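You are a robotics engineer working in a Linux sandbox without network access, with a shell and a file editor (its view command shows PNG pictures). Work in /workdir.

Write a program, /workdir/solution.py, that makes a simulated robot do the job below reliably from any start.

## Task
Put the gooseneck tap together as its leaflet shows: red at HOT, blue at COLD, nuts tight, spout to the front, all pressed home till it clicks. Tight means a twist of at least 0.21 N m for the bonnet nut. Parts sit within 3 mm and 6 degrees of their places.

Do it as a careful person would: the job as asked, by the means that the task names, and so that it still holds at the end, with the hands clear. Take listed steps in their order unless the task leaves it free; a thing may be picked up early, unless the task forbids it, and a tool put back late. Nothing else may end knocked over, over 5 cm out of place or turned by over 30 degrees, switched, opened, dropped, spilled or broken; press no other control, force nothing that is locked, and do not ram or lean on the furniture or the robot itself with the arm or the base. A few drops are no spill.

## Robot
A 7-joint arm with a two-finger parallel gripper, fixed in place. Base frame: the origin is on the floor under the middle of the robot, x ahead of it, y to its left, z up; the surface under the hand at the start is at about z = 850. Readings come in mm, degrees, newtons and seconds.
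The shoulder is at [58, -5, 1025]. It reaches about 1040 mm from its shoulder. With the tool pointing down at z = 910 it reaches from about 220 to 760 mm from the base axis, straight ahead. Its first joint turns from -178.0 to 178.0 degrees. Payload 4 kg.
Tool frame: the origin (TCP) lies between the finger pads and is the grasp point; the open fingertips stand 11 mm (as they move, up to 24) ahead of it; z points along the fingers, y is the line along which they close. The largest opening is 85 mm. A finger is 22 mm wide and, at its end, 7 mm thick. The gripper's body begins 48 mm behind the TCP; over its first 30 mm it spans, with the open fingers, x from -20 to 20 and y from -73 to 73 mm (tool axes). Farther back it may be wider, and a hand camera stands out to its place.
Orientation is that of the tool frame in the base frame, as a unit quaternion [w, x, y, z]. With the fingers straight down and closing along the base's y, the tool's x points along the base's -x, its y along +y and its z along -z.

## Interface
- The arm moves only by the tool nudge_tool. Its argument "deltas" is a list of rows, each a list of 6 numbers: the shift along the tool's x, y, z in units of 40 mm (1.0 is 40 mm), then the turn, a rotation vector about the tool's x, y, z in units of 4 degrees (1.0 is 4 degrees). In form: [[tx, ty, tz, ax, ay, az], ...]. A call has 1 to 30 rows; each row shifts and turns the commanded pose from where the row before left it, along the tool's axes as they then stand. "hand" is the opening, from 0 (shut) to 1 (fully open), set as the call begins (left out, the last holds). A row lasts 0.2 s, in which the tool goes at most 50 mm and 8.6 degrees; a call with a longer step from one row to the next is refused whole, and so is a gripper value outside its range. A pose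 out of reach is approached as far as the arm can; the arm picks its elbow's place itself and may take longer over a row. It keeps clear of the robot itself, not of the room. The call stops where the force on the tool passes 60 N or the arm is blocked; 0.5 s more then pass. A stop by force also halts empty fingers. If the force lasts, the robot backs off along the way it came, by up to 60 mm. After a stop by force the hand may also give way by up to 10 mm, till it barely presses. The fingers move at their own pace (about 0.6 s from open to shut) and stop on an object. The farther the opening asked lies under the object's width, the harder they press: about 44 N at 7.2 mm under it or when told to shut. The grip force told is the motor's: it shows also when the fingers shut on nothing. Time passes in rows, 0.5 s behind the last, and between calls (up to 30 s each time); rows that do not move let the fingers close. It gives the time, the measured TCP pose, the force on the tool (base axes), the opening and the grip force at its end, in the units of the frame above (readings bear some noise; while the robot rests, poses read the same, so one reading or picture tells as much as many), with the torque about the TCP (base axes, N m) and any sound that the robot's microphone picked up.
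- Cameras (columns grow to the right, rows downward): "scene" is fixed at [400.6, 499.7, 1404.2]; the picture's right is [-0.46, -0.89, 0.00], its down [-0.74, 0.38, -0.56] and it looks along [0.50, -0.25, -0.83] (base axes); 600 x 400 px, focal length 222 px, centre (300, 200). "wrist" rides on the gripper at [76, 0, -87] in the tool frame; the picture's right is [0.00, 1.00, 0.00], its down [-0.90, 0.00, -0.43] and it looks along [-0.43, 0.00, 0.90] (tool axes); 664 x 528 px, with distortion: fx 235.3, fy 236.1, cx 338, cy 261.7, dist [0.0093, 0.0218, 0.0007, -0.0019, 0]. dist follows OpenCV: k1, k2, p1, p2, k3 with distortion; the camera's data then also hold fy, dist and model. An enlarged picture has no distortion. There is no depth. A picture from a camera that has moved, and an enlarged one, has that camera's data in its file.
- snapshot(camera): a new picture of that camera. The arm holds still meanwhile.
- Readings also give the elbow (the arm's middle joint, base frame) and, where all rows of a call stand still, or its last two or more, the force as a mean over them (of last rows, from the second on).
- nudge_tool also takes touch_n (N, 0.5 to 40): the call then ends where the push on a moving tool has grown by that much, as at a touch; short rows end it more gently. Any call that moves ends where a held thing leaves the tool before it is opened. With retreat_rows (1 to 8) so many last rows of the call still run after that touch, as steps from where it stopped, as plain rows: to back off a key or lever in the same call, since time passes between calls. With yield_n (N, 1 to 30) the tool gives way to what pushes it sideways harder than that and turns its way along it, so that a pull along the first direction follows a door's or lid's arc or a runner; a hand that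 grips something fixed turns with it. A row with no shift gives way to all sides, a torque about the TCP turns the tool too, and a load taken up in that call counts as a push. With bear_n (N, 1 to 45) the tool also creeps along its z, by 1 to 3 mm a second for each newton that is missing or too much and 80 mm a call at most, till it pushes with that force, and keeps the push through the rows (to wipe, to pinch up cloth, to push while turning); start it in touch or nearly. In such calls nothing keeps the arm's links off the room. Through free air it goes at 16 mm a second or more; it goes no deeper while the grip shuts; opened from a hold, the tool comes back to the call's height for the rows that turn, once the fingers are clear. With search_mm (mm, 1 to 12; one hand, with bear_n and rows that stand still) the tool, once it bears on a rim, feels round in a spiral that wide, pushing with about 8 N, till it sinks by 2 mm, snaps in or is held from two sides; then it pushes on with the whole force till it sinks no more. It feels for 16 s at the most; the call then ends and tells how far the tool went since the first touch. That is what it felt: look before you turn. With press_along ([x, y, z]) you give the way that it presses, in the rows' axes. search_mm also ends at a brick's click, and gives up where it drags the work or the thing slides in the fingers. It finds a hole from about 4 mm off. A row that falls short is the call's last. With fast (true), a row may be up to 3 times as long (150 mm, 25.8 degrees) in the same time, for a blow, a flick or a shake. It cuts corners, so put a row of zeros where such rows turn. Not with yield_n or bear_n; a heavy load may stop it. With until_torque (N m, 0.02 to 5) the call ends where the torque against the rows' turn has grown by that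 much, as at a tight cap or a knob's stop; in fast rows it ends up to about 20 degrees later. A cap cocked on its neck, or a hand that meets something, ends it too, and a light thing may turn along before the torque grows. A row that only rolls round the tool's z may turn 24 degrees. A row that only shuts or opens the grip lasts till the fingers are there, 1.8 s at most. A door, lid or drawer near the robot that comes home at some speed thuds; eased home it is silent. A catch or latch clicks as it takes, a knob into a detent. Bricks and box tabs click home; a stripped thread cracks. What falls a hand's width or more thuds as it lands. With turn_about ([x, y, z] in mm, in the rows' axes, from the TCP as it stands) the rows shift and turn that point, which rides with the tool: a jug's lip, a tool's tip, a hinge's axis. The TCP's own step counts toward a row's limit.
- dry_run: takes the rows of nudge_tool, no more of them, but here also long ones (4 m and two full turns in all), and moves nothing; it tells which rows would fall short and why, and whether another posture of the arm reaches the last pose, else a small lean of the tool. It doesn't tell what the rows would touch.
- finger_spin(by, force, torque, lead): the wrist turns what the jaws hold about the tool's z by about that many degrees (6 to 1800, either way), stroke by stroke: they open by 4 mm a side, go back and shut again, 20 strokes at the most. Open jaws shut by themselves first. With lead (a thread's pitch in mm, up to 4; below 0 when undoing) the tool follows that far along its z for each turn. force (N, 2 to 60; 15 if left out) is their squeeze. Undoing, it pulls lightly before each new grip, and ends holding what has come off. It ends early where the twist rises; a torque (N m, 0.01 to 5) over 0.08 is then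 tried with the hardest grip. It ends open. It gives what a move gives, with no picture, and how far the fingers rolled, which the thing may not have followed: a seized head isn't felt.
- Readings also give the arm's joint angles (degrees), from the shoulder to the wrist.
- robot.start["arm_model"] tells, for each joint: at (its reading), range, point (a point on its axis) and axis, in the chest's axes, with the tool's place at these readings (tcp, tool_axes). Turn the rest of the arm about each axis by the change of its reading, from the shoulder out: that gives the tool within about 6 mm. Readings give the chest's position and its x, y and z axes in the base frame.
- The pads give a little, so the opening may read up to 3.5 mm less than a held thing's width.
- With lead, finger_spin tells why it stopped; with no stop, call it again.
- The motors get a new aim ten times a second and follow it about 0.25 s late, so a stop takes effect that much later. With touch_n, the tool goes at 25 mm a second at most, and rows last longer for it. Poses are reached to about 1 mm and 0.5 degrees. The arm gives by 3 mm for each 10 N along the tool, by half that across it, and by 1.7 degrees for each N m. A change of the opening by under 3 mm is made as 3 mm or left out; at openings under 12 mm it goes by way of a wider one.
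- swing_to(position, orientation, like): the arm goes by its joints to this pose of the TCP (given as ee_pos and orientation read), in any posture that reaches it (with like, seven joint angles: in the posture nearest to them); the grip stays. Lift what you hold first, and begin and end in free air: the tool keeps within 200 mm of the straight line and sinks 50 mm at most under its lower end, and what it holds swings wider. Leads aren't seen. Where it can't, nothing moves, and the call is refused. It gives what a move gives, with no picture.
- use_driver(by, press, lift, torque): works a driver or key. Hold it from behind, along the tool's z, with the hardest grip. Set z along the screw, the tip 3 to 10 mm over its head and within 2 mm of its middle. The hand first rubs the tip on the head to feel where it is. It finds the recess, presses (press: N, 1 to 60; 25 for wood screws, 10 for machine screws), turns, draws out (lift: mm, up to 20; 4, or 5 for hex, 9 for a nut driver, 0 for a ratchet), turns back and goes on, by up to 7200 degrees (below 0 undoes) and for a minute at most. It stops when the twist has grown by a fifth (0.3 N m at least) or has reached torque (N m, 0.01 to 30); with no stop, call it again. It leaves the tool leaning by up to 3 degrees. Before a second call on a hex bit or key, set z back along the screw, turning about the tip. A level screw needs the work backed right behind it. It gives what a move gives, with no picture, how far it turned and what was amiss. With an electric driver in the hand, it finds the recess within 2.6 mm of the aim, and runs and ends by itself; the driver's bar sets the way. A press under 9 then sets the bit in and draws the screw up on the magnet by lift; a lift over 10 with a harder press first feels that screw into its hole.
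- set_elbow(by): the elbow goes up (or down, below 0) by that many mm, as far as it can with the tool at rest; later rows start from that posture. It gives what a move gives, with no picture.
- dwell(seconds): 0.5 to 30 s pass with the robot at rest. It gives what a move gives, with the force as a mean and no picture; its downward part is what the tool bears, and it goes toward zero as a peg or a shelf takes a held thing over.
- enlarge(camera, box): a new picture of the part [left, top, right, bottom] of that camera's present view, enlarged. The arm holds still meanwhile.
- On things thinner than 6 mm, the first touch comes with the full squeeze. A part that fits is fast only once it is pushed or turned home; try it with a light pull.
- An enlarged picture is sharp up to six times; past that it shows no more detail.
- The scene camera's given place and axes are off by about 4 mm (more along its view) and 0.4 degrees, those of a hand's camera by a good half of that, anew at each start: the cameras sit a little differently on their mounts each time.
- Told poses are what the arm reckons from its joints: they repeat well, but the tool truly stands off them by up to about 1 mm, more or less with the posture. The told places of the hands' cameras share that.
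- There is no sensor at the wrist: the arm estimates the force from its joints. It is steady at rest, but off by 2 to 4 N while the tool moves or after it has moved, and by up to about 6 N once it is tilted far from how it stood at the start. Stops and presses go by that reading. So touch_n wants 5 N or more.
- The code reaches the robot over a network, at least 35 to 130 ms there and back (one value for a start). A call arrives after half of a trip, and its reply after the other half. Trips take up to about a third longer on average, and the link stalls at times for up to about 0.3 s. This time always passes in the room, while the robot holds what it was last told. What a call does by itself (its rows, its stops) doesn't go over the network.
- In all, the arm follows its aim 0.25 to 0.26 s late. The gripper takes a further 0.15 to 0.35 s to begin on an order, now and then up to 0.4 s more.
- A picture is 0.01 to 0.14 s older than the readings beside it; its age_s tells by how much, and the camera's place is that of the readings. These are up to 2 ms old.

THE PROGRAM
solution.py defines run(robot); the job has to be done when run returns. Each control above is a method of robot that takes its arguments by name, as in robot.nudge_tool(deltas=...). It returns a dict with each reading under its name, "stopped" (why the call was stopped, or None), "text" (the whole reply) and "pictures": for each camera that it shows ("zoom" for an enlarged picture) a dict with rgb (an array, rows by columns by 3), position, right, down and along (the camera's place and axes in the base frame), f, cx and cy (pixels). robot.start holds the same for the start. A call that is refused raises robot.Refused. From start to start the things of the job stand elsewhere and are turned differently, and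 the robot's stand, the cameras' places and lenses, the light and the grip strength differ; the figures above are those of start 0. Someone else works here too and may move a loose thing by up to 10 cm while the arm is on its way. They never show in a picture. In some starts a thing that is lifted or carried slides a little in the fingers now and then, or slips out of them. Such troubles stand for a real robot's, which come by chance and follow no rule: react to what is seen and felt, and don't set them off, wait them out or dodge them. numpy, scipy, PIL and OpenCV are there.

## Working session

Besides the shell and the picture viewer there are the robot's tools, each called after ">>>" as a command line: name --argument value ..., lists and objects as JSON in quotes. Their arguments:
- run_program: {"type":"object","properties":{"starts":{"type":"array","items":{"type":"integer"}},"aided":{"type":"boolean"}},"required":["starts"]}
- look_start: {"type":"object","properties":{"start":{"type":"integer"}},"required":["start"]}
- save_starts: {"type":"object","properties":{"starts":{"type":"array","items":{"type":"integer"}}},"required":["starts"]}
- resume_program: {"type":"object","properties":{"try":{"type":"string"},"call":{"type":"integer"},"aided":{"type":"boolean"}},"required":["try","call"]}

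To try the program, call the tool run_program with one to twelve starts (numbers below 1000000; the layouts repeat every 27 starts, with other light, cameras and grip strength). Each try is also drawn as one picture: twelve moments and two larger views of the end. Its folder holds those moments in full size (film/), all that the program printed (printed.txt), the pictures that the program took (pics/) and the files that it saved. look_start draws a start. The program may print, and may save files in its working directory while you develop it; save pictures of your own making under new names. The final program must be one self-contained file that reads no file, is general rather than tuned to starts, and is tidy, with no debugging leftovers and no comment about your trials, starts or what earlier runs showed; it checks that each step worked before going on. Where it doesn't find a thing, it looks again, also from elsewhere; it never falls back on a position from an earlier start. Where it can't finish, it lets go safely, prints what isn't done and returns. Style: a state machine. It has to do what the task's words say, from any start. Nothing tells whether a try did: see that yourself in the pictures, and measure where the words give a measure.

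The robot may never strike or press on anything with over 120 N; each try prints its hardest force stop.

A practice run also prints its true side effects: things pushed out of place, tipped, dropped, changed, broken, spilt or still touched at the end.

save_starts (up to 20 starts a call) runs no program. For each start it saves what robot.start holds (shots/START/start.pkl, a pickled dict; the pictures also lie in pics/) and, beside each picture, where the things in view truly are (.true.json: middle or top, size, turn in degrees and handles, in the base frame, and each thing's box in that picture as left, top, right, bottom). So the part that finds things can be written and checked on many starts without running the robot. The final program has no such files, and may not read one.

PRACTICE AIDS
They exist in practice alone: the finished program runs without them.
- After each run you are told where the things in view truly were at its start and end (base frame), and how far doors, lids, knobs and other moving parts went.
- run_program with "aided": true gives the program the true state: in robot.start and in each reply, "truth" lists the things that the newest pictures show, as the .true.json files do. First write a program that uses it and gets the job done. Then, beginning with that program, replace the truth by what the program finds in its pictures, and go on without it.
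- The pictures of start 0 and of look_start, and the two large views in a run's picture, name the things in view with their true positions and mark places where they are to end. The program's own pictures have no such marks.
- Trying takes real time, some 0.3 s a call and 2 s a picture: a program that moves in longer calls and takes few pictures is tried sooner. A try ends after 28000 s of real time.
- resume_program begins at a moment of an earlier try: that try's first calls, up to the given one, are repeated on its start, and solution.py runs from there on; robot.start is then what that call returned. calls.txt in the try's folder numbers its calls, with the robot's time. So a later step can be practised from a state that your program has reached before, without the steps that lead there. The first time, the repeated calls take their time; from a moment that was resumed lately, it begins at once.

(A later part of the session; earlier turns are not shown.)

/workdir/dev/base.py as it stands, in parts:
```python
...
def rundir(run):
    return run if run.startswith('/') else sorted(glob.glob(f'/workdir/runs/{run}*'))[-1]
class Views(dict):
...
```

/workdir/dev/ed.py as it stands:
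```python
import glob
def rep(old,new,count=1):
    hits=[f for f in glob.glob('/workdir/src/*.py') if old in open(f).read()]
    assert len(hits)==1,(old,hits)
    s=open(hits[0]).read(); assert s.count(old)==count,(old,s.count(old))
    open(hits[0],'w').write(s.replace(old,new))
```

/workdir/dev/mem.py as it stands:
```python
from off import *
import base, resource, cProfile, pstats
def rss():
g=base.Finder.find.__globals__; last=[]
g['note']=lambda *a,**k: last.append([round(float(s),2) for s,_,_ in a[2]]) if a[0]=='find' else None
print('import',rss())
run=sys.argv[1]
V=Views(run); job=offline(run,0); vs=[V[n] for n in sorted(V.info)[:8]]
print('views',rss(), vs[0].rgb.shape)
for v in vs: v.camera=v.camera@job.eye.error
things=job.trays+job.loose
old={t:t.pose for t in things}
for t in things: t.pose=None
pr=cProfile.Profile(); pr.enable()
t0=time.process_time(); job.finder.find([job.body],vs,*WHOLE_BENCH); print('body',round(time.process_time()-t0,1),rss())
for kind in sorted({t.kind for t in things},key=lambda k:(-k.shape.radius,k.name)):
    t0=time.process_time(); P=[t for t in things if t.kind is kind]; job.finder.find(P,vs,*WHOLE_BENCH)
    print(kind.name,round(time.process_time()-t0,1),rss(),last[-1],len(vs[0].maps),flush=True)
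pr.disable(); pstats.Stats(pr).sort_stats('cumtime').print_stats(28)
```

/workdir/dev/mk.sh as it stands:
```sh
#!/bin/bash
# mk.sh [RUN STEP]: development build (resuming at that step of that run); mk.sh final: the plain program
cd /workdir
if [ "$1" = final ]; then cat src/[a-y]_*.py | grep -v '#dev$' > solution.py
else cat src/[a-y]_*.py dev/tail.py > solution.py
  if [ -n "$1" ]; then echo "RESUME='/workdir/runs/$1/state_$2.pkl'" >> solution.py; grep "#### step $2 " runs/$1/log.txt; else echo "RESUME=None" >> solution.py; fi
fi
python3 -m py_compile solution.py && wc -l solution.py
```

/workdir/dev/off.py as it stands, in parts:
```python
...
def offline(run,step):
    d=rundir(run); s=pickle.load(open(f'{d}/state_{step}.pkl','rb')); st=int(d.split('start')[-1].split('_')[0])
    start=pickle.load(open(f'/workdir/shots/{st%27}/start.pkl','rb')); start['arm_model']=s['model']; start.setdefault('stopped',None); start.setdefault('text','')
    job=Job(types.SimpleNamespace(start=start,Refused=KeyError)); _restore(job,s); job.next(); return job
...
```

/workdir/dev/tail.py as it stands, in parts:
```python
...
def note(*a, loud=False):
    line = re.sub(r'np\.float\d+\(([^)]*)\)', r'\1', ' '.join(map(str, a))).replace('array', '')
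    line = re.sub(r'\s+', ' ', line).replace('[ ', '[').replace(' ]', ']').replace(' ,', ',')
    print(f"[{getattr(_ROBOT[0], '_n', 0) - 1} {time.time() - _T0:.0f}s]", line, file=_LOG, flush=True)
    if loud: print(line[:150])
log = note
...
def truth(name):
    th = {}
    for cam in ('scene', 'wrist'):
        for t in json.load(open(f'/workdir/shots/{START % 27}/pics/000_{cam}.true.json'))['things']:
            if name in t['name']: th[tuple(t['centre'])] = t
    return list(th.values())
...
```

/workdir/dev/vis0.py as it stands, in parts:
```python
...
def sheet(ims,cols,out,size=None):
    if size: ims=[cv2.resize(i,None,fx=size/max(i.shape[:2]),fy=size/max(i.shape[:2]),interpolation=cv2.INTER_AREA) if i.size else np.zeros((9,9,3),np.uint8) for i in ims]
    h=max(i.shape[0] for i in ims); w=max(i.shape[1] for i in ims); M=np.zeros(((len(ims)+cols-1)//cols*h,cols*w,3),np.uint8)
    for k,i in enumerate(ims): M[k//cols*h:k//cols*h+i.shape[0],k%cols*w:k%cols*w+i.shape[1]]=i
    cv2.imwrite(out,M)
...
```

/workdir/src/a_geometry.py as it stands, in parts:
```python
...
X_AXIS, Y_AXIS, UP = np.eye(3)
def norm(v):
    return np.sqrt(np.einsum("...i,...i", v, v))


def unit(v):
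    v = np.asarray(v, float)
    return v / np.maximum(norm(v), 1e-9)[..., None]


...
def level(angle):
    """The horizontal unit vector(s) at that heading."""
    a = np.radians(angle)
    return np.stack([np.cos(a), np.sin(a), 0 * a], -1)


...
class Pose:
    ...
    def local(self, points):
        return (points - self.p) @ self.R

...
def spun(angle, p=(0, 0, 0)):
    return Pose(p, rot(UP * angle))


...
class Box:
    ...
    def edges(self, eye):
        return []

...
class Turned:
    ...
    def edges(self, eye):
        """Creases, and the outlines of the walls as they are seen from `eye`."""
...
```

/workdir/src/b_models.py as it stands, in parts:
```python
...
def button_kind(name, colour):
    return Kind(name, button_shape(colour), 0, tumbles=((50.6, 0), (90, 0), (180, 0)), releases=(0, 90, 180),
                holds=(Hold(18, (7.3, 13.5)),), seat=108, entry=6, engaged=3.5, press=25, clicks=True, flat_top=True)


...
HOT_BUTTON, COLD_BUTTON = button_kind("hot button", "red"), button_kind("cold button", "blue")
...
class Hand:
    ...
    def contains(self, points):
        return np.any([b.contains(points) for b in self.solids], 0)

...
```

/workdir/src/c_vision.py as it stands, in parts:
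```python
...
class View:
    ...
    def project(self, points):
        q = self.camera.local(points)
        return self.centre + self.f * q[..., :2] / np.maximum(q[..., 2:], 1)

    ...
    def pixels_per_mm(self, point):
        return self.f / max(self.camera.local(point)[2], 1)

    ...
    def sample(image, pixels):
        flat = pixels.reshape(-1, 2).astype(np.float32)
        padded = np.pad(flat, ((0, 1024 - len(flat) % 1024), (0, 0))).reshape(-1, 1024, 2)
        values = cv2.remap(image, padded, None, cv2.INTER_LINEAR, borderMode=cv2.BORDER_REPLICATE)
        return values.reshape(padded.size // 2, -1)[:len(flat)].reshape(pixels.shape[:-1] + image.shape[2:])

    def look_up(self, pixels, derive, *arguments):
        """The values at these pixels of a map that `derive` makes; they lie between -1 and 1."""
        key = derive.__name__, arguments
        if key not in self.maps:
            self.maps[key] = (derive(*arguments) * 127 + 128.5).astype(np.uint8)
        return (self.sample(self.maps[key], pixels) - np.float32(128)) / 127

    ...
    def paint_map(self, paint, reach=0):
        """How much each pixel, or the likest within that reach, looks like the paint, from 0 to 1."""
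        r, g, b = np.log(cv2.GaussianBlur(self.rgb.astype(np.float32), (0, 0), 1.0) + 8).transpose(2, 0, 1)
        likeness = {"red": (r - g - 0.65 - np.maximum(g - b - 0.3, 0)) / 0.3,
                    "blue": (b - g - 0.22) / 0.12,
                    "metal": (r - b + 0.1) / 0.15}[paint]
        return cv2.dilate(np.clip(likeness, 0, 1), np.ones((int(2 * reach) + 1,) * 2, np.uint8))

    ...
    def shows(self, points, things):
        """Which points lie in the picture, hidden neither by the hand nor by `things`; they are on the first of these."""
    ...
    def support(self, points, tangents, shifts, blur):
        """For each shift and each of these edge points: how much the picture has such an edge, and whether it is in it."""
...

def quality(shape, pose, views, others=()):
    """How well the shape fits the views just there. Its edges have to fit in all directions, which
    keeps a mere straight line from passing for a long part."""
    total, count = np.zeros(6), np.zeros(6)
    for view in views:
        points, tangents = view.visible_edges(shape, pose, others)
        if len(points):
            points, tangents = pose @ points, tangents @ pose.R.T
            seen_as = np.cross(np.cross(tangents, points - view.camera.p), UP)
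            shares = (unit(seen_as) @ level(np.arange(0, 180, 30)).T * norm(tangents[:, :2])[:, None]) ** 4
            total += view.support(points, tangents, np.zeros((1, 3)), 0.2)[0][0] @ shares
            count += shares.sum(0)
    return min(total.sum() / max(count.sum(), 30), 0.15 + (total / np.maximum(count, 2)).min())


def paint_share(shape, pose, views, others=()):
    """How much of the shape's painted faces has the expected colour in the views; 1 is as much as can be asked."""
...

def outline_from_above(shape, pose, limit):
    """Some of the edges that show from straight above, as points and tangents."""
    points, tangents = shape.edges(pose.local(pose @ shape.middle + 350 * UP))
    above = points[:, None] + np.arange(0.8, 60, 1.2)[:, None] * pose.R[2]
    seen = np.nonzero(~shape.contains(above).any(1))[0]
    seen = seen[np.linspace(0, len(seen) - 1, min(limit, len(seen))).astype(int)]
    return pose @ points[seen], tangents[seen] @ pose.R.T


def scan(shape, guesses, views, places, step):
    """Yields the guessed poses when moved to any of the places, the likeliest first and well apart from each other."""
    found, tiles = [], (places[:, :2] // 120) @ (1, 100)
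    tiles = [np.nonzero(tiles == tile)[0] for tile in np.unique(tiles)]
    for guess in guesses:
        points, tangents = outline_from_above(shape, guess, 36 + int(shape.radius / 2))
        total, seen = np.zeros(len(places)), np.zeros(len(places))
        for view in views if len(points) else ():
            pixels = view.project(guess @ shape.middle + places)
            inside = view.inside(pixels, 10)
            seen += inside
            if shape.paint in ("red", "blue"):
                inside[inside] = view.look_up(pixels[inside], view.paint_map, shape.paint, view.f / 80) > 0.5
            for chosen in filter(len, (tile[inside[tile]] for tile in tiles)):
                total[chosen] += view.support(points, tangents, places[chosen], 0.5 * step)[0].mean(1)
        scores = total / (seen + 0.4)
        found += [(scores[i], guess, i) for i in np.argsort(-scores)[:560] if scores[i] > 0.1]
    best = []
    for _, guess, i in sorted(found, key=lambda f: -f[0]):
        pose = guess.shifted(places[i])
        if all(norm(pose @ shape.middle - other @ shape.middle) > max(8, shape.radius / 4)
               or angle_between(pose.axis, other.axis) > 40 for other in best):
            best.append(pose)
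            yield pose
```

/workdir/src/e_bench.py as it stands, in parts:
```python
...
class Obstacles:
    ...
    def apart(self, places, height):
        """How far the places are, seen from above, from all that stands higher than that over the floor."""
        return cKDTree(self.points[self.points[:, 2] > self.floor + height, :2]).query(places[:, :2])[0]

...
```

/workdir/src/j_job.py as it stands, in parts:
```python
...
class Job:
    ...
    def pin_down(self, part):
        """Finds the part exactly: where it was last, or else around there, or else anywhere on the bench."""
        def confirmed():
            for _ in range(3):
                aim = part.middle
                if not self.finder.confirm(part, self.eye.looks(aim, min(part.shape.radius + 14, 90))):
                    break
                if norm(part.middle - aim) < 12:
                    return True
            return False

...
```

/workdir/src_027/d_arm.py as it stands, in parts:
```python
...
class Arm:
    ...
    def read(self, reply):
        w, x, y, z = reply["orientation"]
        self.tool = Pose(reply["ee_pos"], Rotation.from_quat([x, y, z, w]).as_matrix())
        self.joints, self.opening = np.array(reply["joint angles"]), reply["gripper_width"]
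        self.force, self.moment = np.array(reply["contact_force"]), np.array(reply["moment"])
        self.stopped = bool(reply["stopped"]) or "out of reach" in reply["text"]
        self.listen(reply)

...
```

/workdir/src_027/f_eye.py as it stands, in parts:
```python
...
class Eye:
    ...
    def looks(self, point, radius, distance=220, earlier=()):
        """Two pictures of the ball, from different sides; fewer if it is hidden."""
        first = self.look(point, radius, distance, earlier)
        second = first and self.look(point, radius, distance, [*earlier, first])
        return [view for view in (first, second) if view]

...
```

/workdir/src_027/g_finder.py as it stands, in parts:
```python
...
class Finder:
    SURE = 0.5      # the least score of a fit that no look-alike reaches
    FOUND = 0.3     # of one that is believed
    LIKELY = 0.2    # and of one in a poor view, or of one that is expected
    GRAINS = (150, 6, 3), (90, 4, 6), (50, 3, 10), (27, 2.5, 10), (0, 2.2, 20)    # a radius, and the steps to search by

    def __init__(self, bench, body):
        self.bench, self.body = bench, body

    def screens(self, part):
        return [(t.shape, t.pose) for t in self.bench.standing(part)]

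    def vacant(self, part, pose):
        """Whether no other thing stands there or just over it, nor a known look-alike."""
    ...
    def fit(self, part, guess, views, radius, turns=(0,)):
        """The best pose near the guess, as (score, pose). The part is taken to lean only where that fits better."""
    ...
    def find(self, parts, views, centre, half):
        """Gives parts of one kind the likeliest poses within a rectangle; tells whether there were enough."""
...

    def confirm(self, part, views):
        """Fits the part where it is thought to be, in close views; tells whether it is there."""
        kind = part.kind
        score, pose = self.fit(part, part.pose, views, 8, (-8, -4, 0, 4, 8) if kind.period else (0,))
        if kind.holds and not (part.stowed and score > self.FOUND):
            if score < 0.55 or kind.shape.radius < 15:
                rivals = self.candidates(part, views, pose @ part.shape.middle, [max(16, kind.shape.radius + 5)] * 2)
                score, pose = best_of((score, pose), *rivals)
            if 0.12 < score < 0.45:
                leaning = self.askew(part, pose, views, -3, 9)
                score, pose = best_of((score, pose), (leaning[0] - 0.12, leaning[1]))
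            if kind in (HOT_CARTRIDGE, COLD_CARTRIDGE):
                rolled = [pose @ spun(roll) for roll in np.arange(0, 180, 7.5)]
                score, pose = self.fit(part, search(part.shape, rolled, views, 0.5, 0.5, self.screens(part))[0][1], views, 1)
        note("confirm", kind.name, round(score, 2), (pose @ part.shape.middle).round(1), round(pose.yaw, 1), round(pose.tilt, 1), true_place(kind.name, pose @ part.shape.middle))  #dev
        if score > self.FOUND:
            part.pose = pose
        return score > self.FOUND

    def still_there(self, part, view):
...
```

```bash
cd /workdir/dev; cat > p5.py <<'EOF'
from ed import rep
rep('''def quality(shape, pose, views, others=()):''','''def direction_shares(points, tangents, eye):
    """How much each of these edge points counts for each of six directions on the table, as seen from `eye`."""
    seen_as = np.cross(np.cross(tangents, points - eye), UP)
    return (unit(seen_as) @ level(np.arange(0, 180, 30)).T * norm(tangents[:, :2])[:, None]) ** 4


def quality(shape, pose, views, others=()):''')
rep('''            seen_as = np.cross(np.cross(tangents, points - view.camera.p), UP)
            shares = (unit(seen_as) @ level(np.arange(0, 180, 30)).T * norm(tangents[:, :2])[:, None]) ** 4
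''','''            shares = direction_shares(points, tangents, view.camera.p)
''')
s=open('/workdir/src/c_vision.py').read()
a=s.index('def outline_from_above'); b=s.index('    best = []\n    for _, guess, i')
s=s[:a]+'''@functools.lru_cache(2000)
def outline(shape, toward):
    """Some of the edges that show from far off in that direction, as points and tangents."""
    points, tangents = shape.edges(shape.middle + 350 * unit(toward))
    seen = np.nonzero(~shape.contains(points[:, None] + np.outer(np.arange(0.8, 60, 1.2), unit(toward))).any(1))[0]
    seen = seen[np.linspace(0, len(seen) - 1, min(36 + int(shape.radius / 2), len(seen))).astype(int)]
    return points[seen], tangents[seen]


def rough_quality(shape, guess, views, places, step):
    """How well the guessed pose fits the views when it is moved to each of the places, which are that step apart."""
    tiles = (places[:, :2] // 120) @ (1, 100)
    tiles = [np.nonzero(tiles == tile)[0] for tile in np.unique(tiles)]
    total, count = np.zeros((2, len(places), 6))
    for view in views:
        pixels = view.project(guess @ shape.middle + places)
        inside = view.inside(pixels, 10)
        for chosen in filter(len, (tile[inside[tile]] for tile in tiles)):
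            eye = view.camera.p - places[chosen].mean(0)
            points, tangents = outline(shape, tuple(np.round(5 * unit(guess.local(eye) - shape.middle))))
            points, tangents = guess @ points, tangents @ guess.R.T
            shares = direction_shares(points, tangents, eye)
            shares /= max(shares.sum(), 1)
            count[chosen] += shares.sum(0)
            if shape.paint in ("red", "blue"):
                chosen = chosen[view.look_up(pixels[chosen], view.paint_map, shape.paint, view.f / 80) > 0.5]
            if len(chosen) and len(points):
                total[chosen] += view.support(points, tangents, places[chosen], 0.5 * step)[0] @ shares
    mean = total.sum(1) / (count.sum(1) + 0.4)
    return (mean + np.minimum(mean, 0.15 + (total / (count + 0.4 / 6)).min(1))) / 2


def scan(shape, guesses, views, places, step):
    """Yields the guessed poses when moved to any of the places, the likeliest first and well apart from each other."""
    found = []
    for guess in guesses:
        scores = rough_quality(shape, guess, views, places, step)
        found += [(scores[i], guess, i) for i in np.argsort(-scores)[:560] if scores[i] > 0.1]
'''+s[b:]
open('/workdir/src/c_vision.py','w').write(s)
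rep('''        note("confirm", kind.name''','''        score *= self.vacant(part, pose) or not kind.holds
        note("confirm", kind.name''')
rep('seat=108, entry=6, engaged=3.5, press=25','seat=108, entry=6, engaged=3.5, press=38')
EOF
python p5.py; cd ..; dev/mk.sh; cat dev/base.py dev/off.py dev/sv2.py; cat dev/tail.py
```

```text
2051 solution.py
import pickle,sys,glob,json,time
for f in sorted(glob.glob('/workdir/src/[a-y]_*.py')): exec(compile(open(f).read(),f,'exec'))
np.set_printoptions(precision=2,suppress=True,linewidth=170)
def draw(v,items,scale=2,crop=True,m=25,others=(),txt=''):
    im=cv2.resize(np.ascontiguousarray(v.rgb[...,::-1]),None,fx=scale,fy=scale,interpolation=cv2.INTER_CUBIC); A=[]
    for sh,pose in items:
        U=(v.project(pose@v.visible_edges(sh,pose,others)[0])+.5)*scale-.5; A.append(U)
        for u in U: cv2.circle(im,(int(u[0]*16),int(u[1]*16)),int(4*scale+8),(0,255,0),-1,cv2.LINE_AA,4)
    U=np.vstack(A) if A else []
    if crop and len(U):
        lo=np.maximum(U.min(0)-m,0).astype(int); hi=(U.max(0)+m).astype(int); im=im[lo[1]:hi[1],lo[0]:hi[0]].copy()
    return im
def sheet(ims,cols,out,size=None,txt=None):
    if size: ims=[cv2.resize(i,None,fx=size/max(i.shape[:2]),fy=size/max(i.shape[:2]),interpolation=cv2.INTER_AREA) if i.size else np.zeros((9,9,3),np.uint8) for i in ims]
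    h=max(i.shape[0] for i in ims); w=max(i.shape[1] for i in ims); M=np.zeros(((len(ims)+cols-1)//cols*h,cols*w,3),np.uint8)
    for k,i in enumerate(ims):
        M[k//cols*h:k//cols*h+i.shape[0],k%cols*w:k%cols*w+i.shape[1]]=i
        if txt: cv2.putText(M,str(txt[k]),(k%cols*w+3,k//cols*h+14),0,.45,(0,255,255),1)
    cv2.imwrite(out,M)
def loadpic(run,n):
    d=json.load(open(f'/workdir/runs/{run}/pics/{n:03d}_zoom.json')); d['rgb']=cv2.imread(f'/workdir/runs/{run}/pics/{n:03d}_zoom.png')[...,::-1].copy(); return d
def mkview(pic,mount,off,w=85):
    told=Pose(np.array(pic['position'])-off,np.array([pic['right'],pic['down'],pic['along']]).T)
    return View(pic,told@Pose(mount[:3],rot(mount[3:])),told@MOUNT.inverse(),w)
def truth(start,name):
    th={}
    for cam in ('scene','wrist'):
        for t in json.load(open(f'/workdir/shots/{start%27}/pics/000_{cam}.true.json'))['things']:
            if name in t['name']: th[tuple(t['centre'])]=t
    return list(th.values())
def rundir(run):
    return run if run.startswith('/') else sorted(glob.glob(f'/workdir/runs/{run}*'))[-1]
class Views(dict):
    def __init__(s,run):
        d=rundir(run); s.info={}; V=pickle.load(open(d+'/views.pkl','rb'))
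        files=sorted(glob.glob(d+'/pics/*_zoom.png'),key=lambda f:int(f.split('/')[-1].split('_')[0]))
        files=files[-len(V):]
        for v,f in zip(V,files): s.info[v['n']]=(v,f)
    def __missing__(s,n):
        v,f=s.info[n]; s[n]=View(dict(rgb=cv2.imread(f)[...,::-1].copy(),f=v['f'],cx=v['c'][0],cy=v['c'][1]),Pose(*v['camera']),[(hand_at(round(v['w'])),Pose(*v['tool']))]); s[n].tool=Pose(*v['tool']); s[n].point=v['point']; return s[n]
def alltruth(start):
    th={}
    for cam in ('scene','wrist'):
        for t in json.load(open(f'/workdir/shots/{start%27}/pics/000_{cam}.true.json'))['things']: th[(t['name'],tuple(t['centre']))]=t
    return list(th.values())
def survey_views(start,calibrated=True):
    d=f'/workdir/runs/013_start{start}'; V=Views(d); vs=[V[n] for n in sorted(V.info)[:8]]
    import os
    if calibrated and os.path.exists(d+'/cal.pkl'):
        c=pickle.load(open(d+'/cal.pkl','rb'))
        for v in vs: v.camera=v.camera@Pose(c['p'],c['R'])
        return vs,Pose(*c['body'])
    t=truth(start,'tap body')[0]
    return vs,spun(t['yaw'],np.r_[t['centre'][:2],850])
def note(*a,**k): print(*a)
def true_place(*a): return ''
"""offline job from a saved state"""
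from base import *
import types
src=open('/workdir/dev/tail.py').read()
exec(src[src.index('def _state(job)'):src.index('_next = Job.next')])
def offline(run,step):
    d=rundir(run); s=pickle.load(open(f'{d}/state_{step}.pkl','rb')); st=int(d.split('start')[-1].split('_')[0])
    start=pickle.load(open(f'/workdir/shots/{st%27}/start.pkl','rb')); start['arm_model']=s['model']; start.setdefault('stopped',None); start.setdefault('text','')
    job=Job(types.SimpleNamespace(start=start,Refused=KeyError)); _restore(job,s); job.next(); return job
def place_arm(job,q,w):
    a=job.arm; a.joints=np.array(q,float); a.tool=a.aim=a.kinematics.forward(a.joints)[0]; a.opening=w
from off import *
import base
base.note=lambda *a,**k: None
def note(*a,**k): pass
g=base.Finder.find.__globals__; last=[]
g['note']=lambda *a,**k: last.append([round(float(s),2) for s,_,_ in a[2]]) if a[0]=='find' else None
for run in sys.argv[1:]:
    d=rundir(run); st=int(d.split('start')[-1])
    if run.startswith('013'):
        job=offline('019_start0',0); vs,job.body.pose=survey_views(st); job.bench.table=job.body.pose.p[2]; job.leaflet.pose=None
    else:
        V=Views(run); job=offline(run,0); vs=[V[n] for n in sorted(V.info)[:8]]
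        for v in vs: v.camera=v.camera@job.eye.error
    things=job.trays+job.loose; print(run,end=' ')
    for t in things: t.pose=None
    for kind in sorted({t.kind for t in things},key=lambda k:(-k.shape.radius,k.name))[:4]:
        t0=time.time(); P=[t for t in things if t.kind is kind]; job.finder.find(P,vs,*WHOLE_BENCH)
        T=truth(st,kind.name)
        print(f'| {kind.name} {time.time()-t0:.0f}s',last[-1],[None if p.pose is None else min([(round(norm(p.middle-t['centre'])),round(wrap(p.pose.yaw-t['yaw']))) for t in T],default=p.pose.p.round().tolist()) for p in P],end=' ',flush=True)
    print()


# ---- development only: logging ----
import os, pickle, time, json, traceback, re
np.set_printoptions(precision=2, suppress=True, linewidth=250)
_LOG = open('log.txt', 'a')
_VIEWS = []
_ROBOT = [None]
_T0 = time.time()
def note(*a, loud=False):
    line = re.sub(r'np\.float\d+\(([^)]*)\)', r'\1', ' '.join(map(str, a))).replace('array', '')
    line = re.sub(r'\s+', ' ', line).replace('[ ', '[').replace(' ]', ']').replace(' ,', ',')
    print(f"[{getattr(_ROBOT[0], '_n', 0) - 1} {time.time() - _T0:.0f}s]", line, file=_LOG, flush=True)
    if loud: print(line[:150])
log = note
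_STD = ('time_s', 'ee_pos', 'orientation', 'contact_force', 'moment', 'gripper_width', 'finger_force', 'joint angles', 'elbow', 'chest position', 'chest axes', "joints allow a turn about the tool's z of")
def _call(self, control, **kw):
    _ROBOT[0] = self.robot
    o = getattr(self.robot, control)(**kw)
    self.read(o); self.aim = self.tool
    extra = [l for l in o['text'].split('\n') if l.split(':')[0] not in _STD and l.strip()]
    k = {a: (len(b) if a == 'deltas' else np.round(b, 2).tolist()) for a, b in kw.items() if a not in ('press_along', 'like', 'orientation')}
    note('.', control[:6], str(k).replace("'", ""), f"p={self.tool.p} yaw={self.tool.yaw:.0f} tilt={180 - self.tool.tilt:.1f} F={self.force} M={self.moment} w={self.opening}/{o['finger_force']} q={self.joints.round().astype(int)}", (o['stopped'] or '')[:60], [l[:150] for l in extra if not l.startswith(('stopped', 'mean force'))] or '')
Arm.call = _call
_take = Eye.take
def _take2(self, point, radius):
    _ROBOT[0] = self.arm.robot
    v = _take(self, point, radius)
    v.n = self.arm.robot._n - 1
    _VIEWS.append(dict(n=v.n, f=v.f, c=v.centre, camera=(v.camera.p, v.camera.R), tool=(self.arm.tool.p, self.arm.tool.R), w=self.arm.opening, point=point, radius=radius))
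    pickle.dump(_VIEWS, open('views.pkl', 'wb'))
    note('. picture', np.round(point), round(radius), 'from', np.round(v.camera.p))
    return v
Eye.take = _take2
START = int(os.getcwd().split('start')[-1].split('_')[0]) if 'start' in os.getcwd() else -1
def truth(name):
    th = {}
    for cam in ('scene', 'wrist'):
        for t in json.load(open(f'/workdir/shots/{START % 27}/pics/000_{cam}.true.json'))['things']:
            if name in t['name']: th[tuple(t['centre'])] = t
    return list(th.values())
def true_place(name, p):
    t = min(truth(name), key=lambda t: norm(p - t['centre']), default=None)
    return t and f"| truth off {(p - t['centre']).round(1)} yaw {t['yaw']} tilt {t['tilt']}"

def _state(job):
    P = lambda p: None if p is None else (p.p, p.R)
    return dict(error=P(job.eye.error), offsets=job.eye.offsets, table=job.bench.table, headroom=job.bench.headroom, leaflet=P(job.leaflet.pose), body=P(job.body.pose),
                loose=[(p.kind.name, P(p.pose)) for p in job.loose], mounted=[P(m.frame) for m in job.mounted],
                trays=[P(t.pose) for t in job.trays], lens={k: v for k, v in job.eye.lens.items()}, model=job.robot.start['arm_model'])
def _restore(job, s):
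    P = lambda p: None if p is None else Pose(*p)
    job.eye.error, job.eye.offsets, job.bench.table, job.bench.headroom, job.leaflet.pose, job.body.pose = P(s['error']), s['offsets'], s['table'], s['headroom'], P(s['leaflet']), P(s['body'])
    kinds = {k.name: k for k, _ in STEPS}
    job.loose = [Part(kinds[n]) for n, _ in s['loose']]
    for p, (_, q) in zip(job.loose, s['loose']): p.pose = P(q)
    job.mounted = [Placed(k.shape, P(q)) for (k, _), q in zip(STEPS, s['mounted'])]
    job.body.shape = Shape(BODY.solids + job.mounted, BODY.lines)
    job.bench.things = [job.leaflet, job.body] + job.trays + job.loose
    for t, q in zip(job.trays, s.get('trays', ())): t.pose = P(q)
    job.sweeps = 1; job.arm.clicks = sum(k.clicks for k, _ in STEPS[:len(job.mounted)])
_next = Job.next
def _next2(self):
    n = self.robot._n - 1
    pickle.dump(_state(self), open(f'state_{len(self.mounted)}.pkl', 'wb'))
    note('#### step', len(self.mounted), 'after call', n)
    return _next(self)
Job.next = _next2
def run(robot):
    try:
        if RESUME:
            s = pickle.load(open(RESUME, 'rb'))
            robot.start.setdefault('arm_model', s['model']); robot.start['pictures'] = dict(wrist=s['lens'])
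            job = Job(robot); _restore(job, s); job.survey = lambda: State.NEXT
        else:
            job = Job(robot)
        job.run()
        note('finished')
    except Exception:
        note(traceback.format_exc()); print(traceback.format_exc())
LAY = {}
_plans = Planner.plans
def _plans2(self, part, seat, toll):
    """practice: lay a part gently on its side first"""
    if part.kind.name not in LAY: return _plans(self, part, seat, toll)
    tilt, out, obs = LAY.pop(part.kind.name), [], self.bench.obstacles(part)
    for pitch, (hold, side) in itertools.product((36, -45, -53), self.sides(part)):
        if part.kind is SPOUT_KIND and side % 180: continue
        R = pointing_down(side, pitch)
        g = self.grip(part, hold, R, self.laid(part.kind, Pose((0, 0, 0), R), tilt).shifted(-UP * 1.2), 7, obs)
        if g is not None: out.append(self.plan(part, hold, g, obs, 0, tilt))
    out = sorted((p for p in out if p.cost < np.inf), key=lambda p: p.cost)
    return [p for p in out[:8] if self.releases(part, p.hold, p.grip, tilt, obs)] or _plans(self, part, seat, toll)
Planner.plans = _plans2
```

```bash
cd /workdir; grep -ho "heard[^]']*" runs/02[0-9]_*/log.txt | sed -E 's/[0-9]+\.[0-9]+/N/g' | sort | uniq -c | sort -rn | head -20; cd dev; cat > p6.py <<'EOF'
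from ed import rep
rep('''        score *= self.vacant(part, pose) or not kind.holds
''','')
rep('''        if score > self.FOUND:
            part.pose = pose
        return score > self.FOUND
''','''        if score < least or kind.holds and not self.vacant(part, pose):
            return False
        part.pose = pose
        return True
''')
rep('def confirm(self, part, views):','def confirm(self, part, views, least=FOUND):')
rep('''                if not self.finder.confirm(part, self.eye.looks(aim, min(part.shape.radius + 14, 90))):
''','''                if not self.finder.confirm(part, self.eye.looks(aim, min(part.shape.radius + 14, 90)), least):
''')
rep('''        def confirmed():
''','''        least = Finder.FOUND if self.setbacks % 2 or not part.kind.holds else Finder.CLEAR

        def confirmed():
''')
rep('''    FOUND = 0.3     # of one that is believed
''','''    CLEAR = 0.4     # of one that is believed at once
    FOUND = 0.3     # of one that is believed if there is no better
''')
EOF
python p6.py; cd ..; dev/mk.sh; grep -hoE "confirm [a-z ]+ [0-9.]+ .*" runs/02[5-8]_*/log.txt | awk '{for(i=2;i<=NF;i++) if ($i ~ /^[0-9.]+$/) {s=$i; break}; if (s>0.2 && s<0.55) print}' | grep -v "tap body" | sort | cut -c1-150 | head -70
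```

```text
    201 heard: snap
     13 heard: thud
     11 heard: pop
      3 heard: snap, snap
      2 heard: snap, pop
      1 heard: pop, snap
2054 solution.py
confirm bell cover 0.21 [455.6 -15.6 882.7] 89.1 117.9 | truth off [-77.4 -336.6 5.7] yaw -89.0 tilt 0
confirm bell cover 0.23 [438.3 330.6 878.5] -269.0 125.8 | truth off [-94.7 9.6 1.5] yaw -89.0 tilt 0
confirm bell cover 0.23 [611.1 151.9 910.4] -1.4 93.0 | truth off [-54.9 -336.1 33.4] yaw -111.0 tilt 0
confirm bell cover 0.24 [462.4 558.3 881.9] -3.0 81.2 | truth off [-130.6 32.3 4.9] yaw 137.0 tilt 0
confirm bell cover 0.25 [636.6 66.3 896.8] 87.0 96.4 | truth off [-29.4 -421.7 19.8] yaw -111.0 tilt 0
confirm bell cover 0.27 [653.9 -51.7 872.9] -183.3 92.9 | truth off [-12.1 -539.7 -4.1] yaw -111.0 tilt 0
confirm bell cover 0.28 [438.8 330.7 878.9] 88.6 125.5 | truth off [-94.2 9.7 1.9] yaw -89.0 tilt 0
confirm bell cover 0.32 [456.8 -5.9 880.] 89.1 128.7 | truth off [-76.2 -326.9 3.] yaw -89.0 tilt 0
confirm bell cover 0.33 [437.8 330.7 878.2] -269.0 123.0 | truth off [-95.2 9.7 1.2] yaw -89.0 tilt 0
confirm bell cover 0.33 [455.7 -11.4 873.5] 88.8 128.5 | truth off [-77.3 -332.4 -3.5] yaw -89.0 tilt 0
confirm bell cover 0.33 [638.9 65. 897.6] 87.0 92.9 | truth off [-27.1 -423. 20.6] yaw -111.0 tilt 0
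confirm bell cover 0.36 [438.1 330.9 878.1] -268.9 123.2 | truth off [-94.9 9.9 1.1] yaw -89.0 tilt 0
confirm bell cover 0.36 [438.1 331. 878.2] -268.6 123.5 | truth off [-94.9 10. 1.2] yaw -89.0 tilt 0
confirm bell cover 0.37 [438.9 330.8 878.9] -268.2 123.2 | truth off [-94.1 9.8 1.9] yaw -89.0 tilt 0
confirm bell cover 0.37 [479.7 514.4 879.1] -158.9 133.9 | truth off [-91.3 -81.6 2.1] yaw -53.0 tilt 0
confirm bell cover 0.37 [486.7 24.6 897.6] -192.2 132.6 | truth off [-46.3 -296.4 20.6] yaw -89.0 tilt 0
confirm bell cover 0.39 [487.1 26. 897.2] -192.1 132.6 | truth off [-45.9 -295. 20.2] yaw -89.0 tilt 0
confirm bell cover 0.46 [611.5 78.3 866.1] -0.1 15.7 | truth off [-54.5 -409.7 -10.9] yaw -111.0 tilt 0
confirm bell cover 0.47 [429.8 139. 872.6] 89.4 91.2 | truth off [-152.2 -307. -4.4] yaw -91.0 tilt 0
confirm bell cover 0.5 [448.4 327.2 878.3] -90.2 91.8 | truth off [-84.6 6.2 1.3] yaw -89.0 tilt 0
confirm bell cover 0.5 [612.3 83.1 872.7] -3.5 10.2 | truth off [-53.7 -404.9 -4.3] yaw -111.0 tilt 0
confirm bell cover 0.51 [520.7 59.7 872.1] -156.1 1.3 | truth off [-139.3 -297.3 -4.9] yaw -167.0 tilt 0
confirm bell cover 0.52 [429.4 138.6 872.9] 89.4 93.0 | truth off [-152.6 -307.4 -4.1] yaw -91.0 tilt 0
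confirm bell cover 0.52 [542.7 593.1 876.1] -0.0 1.1 | truth off [-0.3 1.1 -0.9] yaw 67.0 tilt 0
confirm bell cover 0.53 [541.4 537.8 877.2] 0.0 0.0 | truth off [-0.6 -0.2 0.2] yaw -90.0 tilt 0
confirm bell cover 0.53 [612.3 80.2 873.] -4.7 16.5 | truth off [-53.7 -407.8 -4.] yaw -111.0 tilt 0
confirm bell cover 0.54 [560.8 378.6 877.1] 0.1 0.0 | truth off [-32.2 -147.4 0.1] yaw 137.0 tilt 0
confirm bell cover 0.54 [567.4 507.8 876.5] -0.0 0.0 | truth off [-0.6 0.8 -0.5] yaw 155.0 tilt 0
confirm cross handle 0.22 [407.3 -186.8 869.1] -246.1 40.0 | truth off [-86.7 50.2 2.1] yaw -96.0 tilt 0
confirm cross handle 0.45 [409.6 -180.7 868.1] 32.0 172.7 | truth off [-84.4 56.3 1.1] yaw -96.0 tilt 0
confirm cross handle 0.49 [450.2 -260.1 866.2] -45.7 180.0 | truth off [-43.8 -23.1 -0.8] yaw -96.0 tilt 0
confirm hot cartridge 0.25 [588.7 -77.6 889.4] 82.1 0.0 | truth off [69.7 -183.6 8.4] yaw 165.0 tilt 0
confirm hot cartridge 0.25 [589.4 -78.3 884.4] -177.4 0.0 | truth off [70.4 -184.3 3.4] yaw 165.0 tilt 0
confirm hot cartridge 0.26 [589.4 -78.2 883.7] -182.1 0.0 | truth off [70.4 -184.2 2.7] yaw 165.0 tilt 0
confirm hot cartridge 0.33 [389.1 325. 880.9] -213.4 0.0 | truth off [-0.9 -0. -0.1] yaw 146.0 tilt 0
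confirm hot cartridge 0.36 [384.4 157.5 881.5] -47.5 0.1 | truth off [-0.6 -0.5 0.5] yaw -48.0 tilt 0
confirm hot cartridge 0.37 [469.6 107.8 881.1] 87.8 0.0 | truth off [-0.4 -1.2 0.1] yaw 88.0 tilt 0
confirm hot cartridge 0.38 [375.6 244.1 880.6] 6.2 0.1 | truth off [0.6 0.1 -0.4] yaw -174.0 tilt 0
confirm hot cartridge 0.44 [390. 295.4 880.4] -89.9 0.0 | truth off [-0. -0.6 -0.6] yaw -90.0 tilt 0
confirm hot cartridge 0.45 [470.4 108.9 881.1] 87.6 0.1 | truth off [0.4 -0.1 0.1] yaw 88.0 tilt 0
confirm hot cartridge 0.5 [405.6 191.4 880.9] 59.4 0.1 | truth off [-0.4 -1.6 -0.1] yaw 60.0 tilt 0
confirm hot cartridge 0.5 [437.8 124.9 881.1] 63.0 0.1 | truth off [-0.2 -0.1 0.1] yaw -117.0 tilt 0
confirm hot cartridge 0.5 [545.8 233.1 880.7] 45.3 0.0 | truth off [-0.2 -0.9 -0.3] yaw -134.0 tilt 0
confirm hot cartridge 0.53 [389.8 295.6 880.2] -89.8 0.1 | truth off [-0.2 -0.4 -0.8] yaw -90.0 tilt 0
confirm hot cartridge 0.54 [519.6 105.7 881.1] -194.5 0.0 | truth off [0.6 -0.3 0.1] yaw 165.0 tilt 0
confirm spout 0.21 [565.8 148.8 959.6] -232.8 0.8 | truth off [-64.2 259.8 35.6] yaw -3.0 tilt 2
confirm spout 0.24 [568.3 152.6 884.9] -2.8 93.0 | truth off [-61.7 263.6 -39.1] yaw -3.0 tilt 2
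confirm spout 0.28 [644.3 -102.7 924.2] 32.3 0.8 | truth off [14.3 8.3 0.2] yaw -3.0 tilt 2
confirm spout 0.54 [465. 355.9 862.7] -38.1 94.1 | truth off [-165. 466.9 -61.3] yaw -3.0 tilt 2
```

```bash
cd /workdir/dev; (timeout 550 python mem.py 028_start64 2>&1 | head -16) & (timeout 550 python mem.py 028_start58 2>&1 | head -16 > /tmp/m2.txt); wait; cat /tmp/m2.txt; grep -h " find " ../runs/028_start64/log.txt | head -14 | cut -c1-170
```

```text
import [96, 96]
views [148, 148] (524, 664, 3)
body 29.2 [188, 169]
parts tray 25.3 [194, 177] [0.84, 0.45, 0.39] 4
trim tray 25.5 [194, 177] [0.57, 0.34, 0.33] 4
spout 5.5 [196, 176] [0.63, 0.63] 5
pull rod 0.1 [197, 177] [0.62] 5
bell cover 6.8 [212, 189] [0.75, 0.73, 0.29] 6
cold cartridge 5.5 [212, 203] [0.59, 0.24, 0.15] 7
hot cartridge 6.8 [212, 209] [0.31, 0.31, 0.18] 8
cross handle 14.5 [214, 210] [0.58, 0.55, 0.18] 8
bonnet nut 8.7 [230, 204] [0.87, 0.84, 0.6] 9
cold button 13.7 [230, 204] [0.65, 0.58, 0.54] 9
hot button 11.4 [230, 201] [0.5, 0.49, 0.46] 10
         37862642 function calls (37857093 primitive calls) in 156.434 seconds

import [96, 96]
views [148, 148] (524, 664, 3)
body 30.0 [187, 169]
parts tray 26.5 [194, 177] [0.82, 0.46, 0.45] 4
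trim tray 30.3 [194, 177] [0.67, 0.43, 0.3] 4
spout 5.5 [196, 176] [0.56, 0.56] 4
pull rod 0.0 [196, 176] [0.58] 4
bell cover 6.3 [215, 189] [0.7, 0.66, 0.29] 6
cold cartridge 6.7 [215, 202] [0.52, 0.31, 0.29] 7
hot cartridge 6.4 [215, 208] [0.36, 0.21, 0.1] 8
cross handle 14.0 [215, 201] [0.55, 0.38, 0.38] 8
bonnet nut 8.0 [235, 204] [0.85, 0.84, 0.33] 9
cold button 14.0 [235, 204] [0.68, 0.59, 0.54] 9
hot button 13.5 [235, 213] [0.83, 0.7, 0.64] 10
         38528381 function calls (38522045 primitive calls) in 160.421 seconds

[18 161s] find tap body [(0.6, ([652., 145., 885.]), 0), (0.55, ([652., 145., 885.]), 0), (0.26, ([679., 104., 885.]), 0)]
[32 323s] find parts tray [(0.84, ([603., 444., 864.]), 0), (0.45, ([603., 444., 864.]), 0), (0.39, ([597., -150., 864.]), 0)]
[32 453s] find trim tray [(0.57, ([597., -150., 863.]), 0), (0.34, ([596., 445., 863.]), 0), (0.33, ([592., -149., 863.]), 0)]
[32 478s] find spout [(0.63, ([677., -151., 923.]), 2), (0.63, ([677., -151., 923.]), 2)]
[32 479s] find pull rod [(0.62, ([561., 513., 894.]), 1)]
[32 520s] find bell cover [(0.75, ([693., 430., 878.]), 0), (0.73, ([659., 357., 878.]), 3), (0.24, ([584., 345., 878.]), 0)]
[32 538s] find cold cartridge [(0.59, ([516., 323., 886.]), 0), (0.25, ([608., -166., 885.]), 0), (0.13, ([605., -157., 888.]), 0)]
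[32 555s] find hot cartridge [(0.34, ([589., -78., 885.]), 0), (0.32, ([519., 107., 881.]), 0), (0.18, ([519., 101., 881.]), 4)]
[32 613s] find cross handle [(0.58, ([514., -197., 867.]), 0), (0.55, ([591., -248., 867.]), 0), (0.19, ([518., 101., 862.]), 0)]
[32 661s] find bonnet nut [(0.87, ([590., 346., 862.]), 0), (0.84, ([603., 440., 861.]), 0), (0.5, ([599., 439., 864.]), 0)]
[32 703s] find cold button [(0.65, ([608., -166., 863.]), 0), (0.58, ([608., -166., 867.]), 180), (0.54, ([609., -167., 864.]), 51)]
[32 732s] find hot button [(0.5, ([519., 107., 859.]), 180), (0.49, ([519., 111., 858.]), 180), (0.46, ([519., 109., 860.]), 0)]
[43 806s] find hot cartridge [(0.33, ([589., -78., 885.]), 0), (0.22, ([587., -83., 884.]), 5)]
[48 838s] find hot cartridge []
```

```bash
cd /workdir; grep -E "confirm hot cartridge" runs/02[5-8]_*/log.txt | sed -E 's/runs\/(...)_start([0-9]+).*confirm hot cartridge ([0-9.]+).*truth off (\[[^]]*\]).*/\1 \2 \3 \4/' | tr '\n' ';'; echo; cat > dev/t24.py <<'EOF'
from off import *
import re,base
g=base.Finder.find.__globals__; g['note']=lambda *a,**k: None
for run in sys.argv[1:]:
    V=Views(run); N=sorted(V.info); L=open(rundir(run)+'/log.txt').read().split('#### step ')[1:13]
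    st=int(rundir(run).split('start')[-1])
    job=offline(run,0); part=job.part
    vs=[V[n] for n in N[:8]]
    for v in vs: v.camera=v.camera@job.eye.error
    T=truth(st,'hot cartridge')[0]
    for t in job.loose:
        if t.kind in (HOT_BUTTON,): t.pose=None
    guess=spun(T['yaw'],np.array(T['centre'])-UP*31)
    s,p=job.finder.fit(part,guess,vs,3,(-10,0,10))
    vv=sorted([v for v in vs if v.inside(v.project(p.p),8)],key=lambda v:norm(v.camera.p-p.p))[:4]
    o=job.finder.screens(part)
    print(run,'wide',round(s,2),round(quality(part.shape,p,vv,o),2),round(paint_share(part.shape,p,vv,o),2),end=' | ')
    m=re.findall(r'\[(\d+) \d+s\] confirm hot cartridge ([\d.]+)',L[0])[-1]; n=int(m[0]); vv=[V[N[N.index(n)-1]],V[n]]
    s,p=job.finder.fit(part,p,vv,3,(-10,0,10))
    print('close',m[1],round(s,2),round(quality(part.shape,p,vv,o),2),round(paint_share(part.shape,p,vv,o),2),flush=True)
EOF
cd dev; python t24.py $(cd ../runs; ls -d 028_* 027_* 026_* | tr '\n' ' ') 2>&1 | tail -40
```

```text
025 33 0.5 [-0.2 -0.1 0.1];025 35 0.53 [-0.2 -0.4 -0.8];025 36 0.45 [0.4 -0.1 0.1];025 37 0.54 [0.6 -0.3 0.1];025 38 0.78 [0.6 0.2 -0.8];025 39 0.71 [-0.6 -0.4 0.6];025 40 0.64 [-0.2 -0.8 -0.1];025 42 0.58 [0.3 -0.4 -0.5];025 43 0.5 [-0.4 -1.6 -0.1];025 44 0.75 [-0.2 -0.4 -0.];027 41 0.36 [-0.6 -0.5 0.5];027 45 0.8 [0.1 0.8 0.2];027 48 0.57 [-0.1 0.6 0.9];027 50 0.74 [-0.1 -0.7 0.6];027 51 0.38 [0.6 0.1 -0.4];027 52 0.59 [0. -0.1 0.2];027 53 0.64 [-0.4 0.2 -0.3];027 57 0.81 [0.6 1.4 0.8];027 61 0.79 [0.8 0. -0.3];028 46 0.5 [-0.2 -0.9 -0.3];028 47 0.33 [-0.9 -0. -0.1];028 49 0.71 [-0.4 -0.5 -0.6];028 54 0.74 [-0.2 0.8 -0.];028 55 0.65 [0.4 0. 0.3];028 56 0.69 [-0.3 -0.5 0.4];028 58 0.56 [0.3 -0.1 -0.1];028 59 0.76 [-0.2 0.7 -0.3];028 60 0.64 [-1.4 -0.2 -0.2];028 62 0.44 [-0.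 -0.6 -0.6];028 63 0.37 [-0.4 -1.2 0.1];028 64 0.25 [70.4 -184.3 3.4];028 64 0.26 [70.4 -184.2 2.7];028 64 0.25 [69.7 -183.6 8.4];028 64 0.57 [0.1 0.7 0.7];
Traceback (most recent call last):
  File "/workdir/dev/t24.py", line 7, in <module>
    job=offline(run,0); part=job.part
  File "/workdir/dev/off.py", line 7, in offline
    d=rundir(run); s=pickle.load(open(f'{d}/state_{step}.pkl','rb')); st=int(d.split('start')[-1].split('_')[0])
                                 ~~~~^^^^^^^^^^^^^^^^^^^^^^^^^^^^^^
FileNotFoundError: [Errno 2] No such file or directory: '/workdir/runs/026_start37/state_0.pkl'
```

```bash
cd /workdir/dev; python t24.py 028_start47 028_start63 028_start62 028_start46 028_start64 028_start58 027_start41 027_start51 028_start54 2>&1 | tail -40
```

```text
028_start47 wide 0.29 0.54 0.54 | close 0.33 0.34 0.7 0.48
028_start63 wide 0.32 0.56 0.57 | close 0.37 0.37 0.78 0.48
028_start62 wide 0.36 0.53 0.68 | close 0.44 0.44 0.73 0.61
028_start46 wide 0.31 0.56 0.55 | close 0.5 0.49 0.74 0.66
028_start64 wide 0.34 0.63 0.53 | close 0.57 0.57 0.75 0.75
028_start58 wide 0.43 0.55 0.78 | close 0.56 0.55 0.69 0.8
027_start41 wide 0.42 0.55 0.77 | close 0.36 0.36 0.72 0.5
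027_start51 wide 0.47 0.58 0.81 | close 0.38 0.38 0.77 0.5
028_start54 wide 0.62 0.62 1.05 | close 0.74 0.74 0.74 1.2
```

```bash
cd /workdir/dev; cat > t25.py <<'EOF'
from off import *
import re,base
g=base.Finder.find.__globals__; g['note']=lambda *a,**k: None
ims=[]
for run in sys.argv[1:]:
    V=Views(run); N=sorted(V.info); L=open(rundir(run)+'/log.txt').read().split('#### step ')[1:13]
    st=int(rundir(run).split('start')[-1])
    job=offline(run,0); part=job.part
    T=truth(st,'hot cartridge')[0]
    p=spun(T['yaw'],np.array(T['centre'])-UP*31)
    m=re.findall(r'\[(\d+) \d+s\] confirm hot cartridge ([\d.]+)',L[0])[-1]; n=int(m[0]); vv=[V[N[N.index(n)-1]],V[n]]
    for v in vv:
        u=v.project(p@(0,0,20)).astype(int); h=int(28*v.pixels_per_mm(p.p))
        c=(slice(max(0,u[1]-h),u[1]+h),slice(max(0,u[0]-h),u[0]+h))
        ims.append(v.rgb[c][...,::-1].copy()); ims.append(np.dstack([(v.paint_map('red')[c]*255).astype(np.uint8)]*3))
        surface=p@np.vstack([s.surface(3) for s in part.shape.solids if s.paint]); pts=surface[v.shows(surface,[(part.shape,p)])]
        C=v.sample(cv2.GaussianBlur(v.rgb.astype(np.float32),(0,0),1),v.project(pts)); r,g_,b=np.log(C+8).T
        print(run,np.percentile(C,50,axis=0).round(),'r-g',np.percentile(r-g_,[10,30,50,70,90]),'g-b',np.percentile(g_-b,[10,50,90]), 'bg',np.median(v.rgb.reshape(-1,3),0))
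sheet(ims,8,'m1.png',160)
EOF
python t25.py 028_start47 028_start63 028_start62 028_start64 027_start41 028_start54
```

```text
028_start47 [170.  55.  30.] r-g [0.3  0.82 0.97 1.08 1.27] g-b [0.34 0.51 0.61] bg [189. 142. 102.]
028_start47 [158.  53.  28.] r-g [0.31 0.78 0.94 1.1  1.2 ] g-b [0.39 0.53 0.65] bg [205. 164. 111.]
028_start63 [147.  52.  27.] r-g [0.33 0.75 0.91 1.01 1.35] g-b [0.36 0.49 0.57] bg [172. 139.  86.]
028_start63 [145.  57.  33.] r-g [0.28 0.41 0.79 1.01 1.14] g-b [0.39 0.5  0.58] bg [181. 148.  95.]
028_start62 [135.  40.  21.] r-g [0.61 0.87 1.04 1.14 1.3 ] g-b [0.43 0.54 0.67] bg [172. 135.  82.]
028_start62 [148.  52.  28.] r-g [0.44 0.68 0.91 1.08 1.22] g-b [0.42 0.54 0.63] bg [192. 151.  93.]
028_start64 [149.  61.  33.] r-g [0.35 0.58 0.79 0.97 1.11] g-b [0.41 0.5  0.57] bg [189. 147.  92.]
028_start64 [150.  41.  21.] r-g [0.31 0.88 1.07 1.25 1.35] g-b [0.41 0.51 0.64] bg [186. 145.  90.]
027_start41 [143.  54.  30.] r-g [0.53 0.63 0.84 0.99 1.12] g-b [0.38 0.46 0.54] bg [157. 127.  81.]
027_start41 [125.  51.  27.] r-g [0.3  0.71 0.86 0.97 1.05] g-b [0.32 0.47 0.57] bg [164. 138.  94.]
028_start54 [109.  47.  43.] r-g [-0.13  0.38  0.96  1.14  1.3 ] g-b [-0.1  -0.03  0.2 ] bg [100. 120. 133.]
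028_start54 [119.  41.  37.] r-g [0.51 0.85 1.04 1.15 1.25] g-b [-0.07 -0.    0.22] bg [ 89. 105. 109.]
```

View /workdir/dev/m1.png

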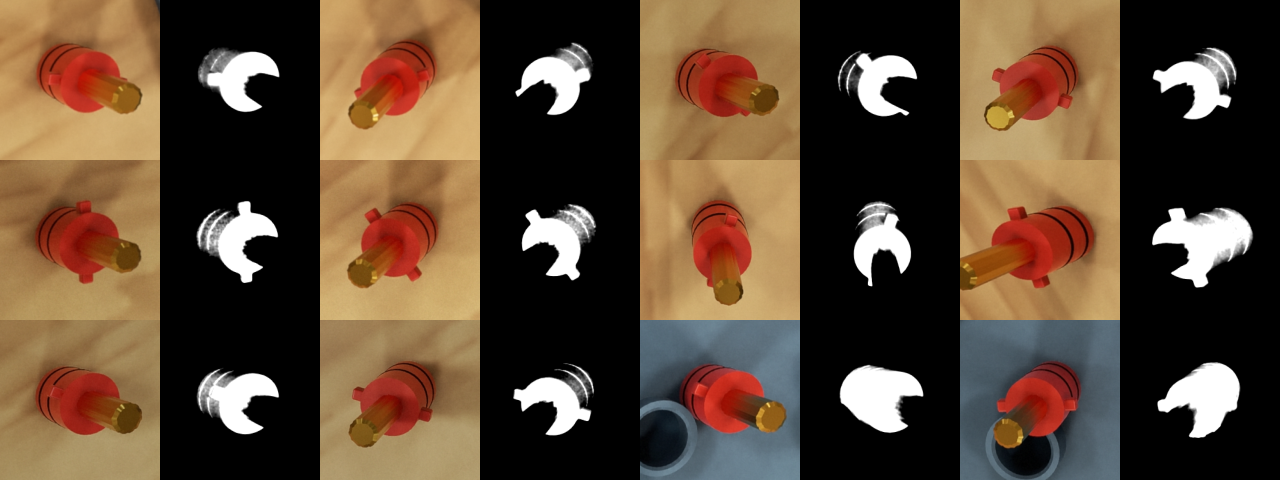

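```bash
cd /workdir/dev; cat > t26.py <<'EOF'
from off import *
ims=[];
def red(v,a,b_):
    r, g, b = np.log(cv2.GaussianBlur(v.rgb.astype(np.float32), (0, 0), 1.0) + 8).transpose(2, 0, 1)
    return np.clip((r - g - a - np.maximum(g - b - b_, 0)) / 0.3,0,1)
rows=[]
for d in sorted(glob.glob('/workdir/runs/02[578]_*')):
    try: V=Views(d)
    except Exception as e: continue
    N=sorted(V.info)[:8]; vs=[V[n] for n in N]
    o=[int(sum((red(v,*p)>.5).sum() for v in vs)) for p in ((.65,.3),(.65,.5),(.6,.55))]
    print(d[-7:],o,end='; '); rows.append((o[2]-o[0],d))
for _,d in sorted(rows)[::-1][:4]:
    V=Views(d); vs=[V[n] for n in sorted(V.info)[:8]]
    v=max(vs,key=lambda v:(red(v,.6,.55)-red(v,.65,.3)).sum())
    ims+=[v.rgb[...,::-1].copy()]+[np.dstack([(red(v,*p)*255).astype(np.uint8)]*3) for p in ((.65,.3),(.65,.5),(.6,.55))]
sheet(ims,4,'m1.png',330)
EOF
python t26.py
```

```text
start33 [2591, 2833, 3036]; start35 [3946, 4203, 4429]; start36 [2372, 2665, 2829]; start37 [2766, 2965, 3109]; start38 [3632, 3692, 3840]; start39 [4265, 4471, 4663]; start40 [4345, 4604, 4859]; start42 [2610, 2878, 3062]; start43 [2783, 3040, 3203]; start44 [5217, 5463, 5701]; start41 [3334, 3704, 3913]; start45 [2713, 2769, 2891]; start46 [2427, 2667, 2851]; start47 [2595, 2868, 3048]; start48 [4619, 4899, 5146]; start49 [2978, 3030, 3199]; start50 [3553, 3790, 4009]; start51 [4130, 4387, 4615]; start52 [4061, 4255, 4460]; start53 [2205, 2565, 2842]; start57 [2426, 2464, 2558]; start61 [3764, 3933, 4123]; start46 [2438, 2686, 2893]; start47 [2630, 2904, 3094]; start49 [3030, 3081, 3246]; start54 [2942, 2995, 3138]; start55 [2658, 2690, 2832]; start56 [2730, 2978, 3204]; start58 [4312, 4598, 4834]; start59 [4567, 4712, 4927]; start60 [3052, 3298, 3500]; start62 [3788, 4096, 4327]; start63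 [2301, 2635, 2821]; start64 [2861, 3108, 3304]; 
```

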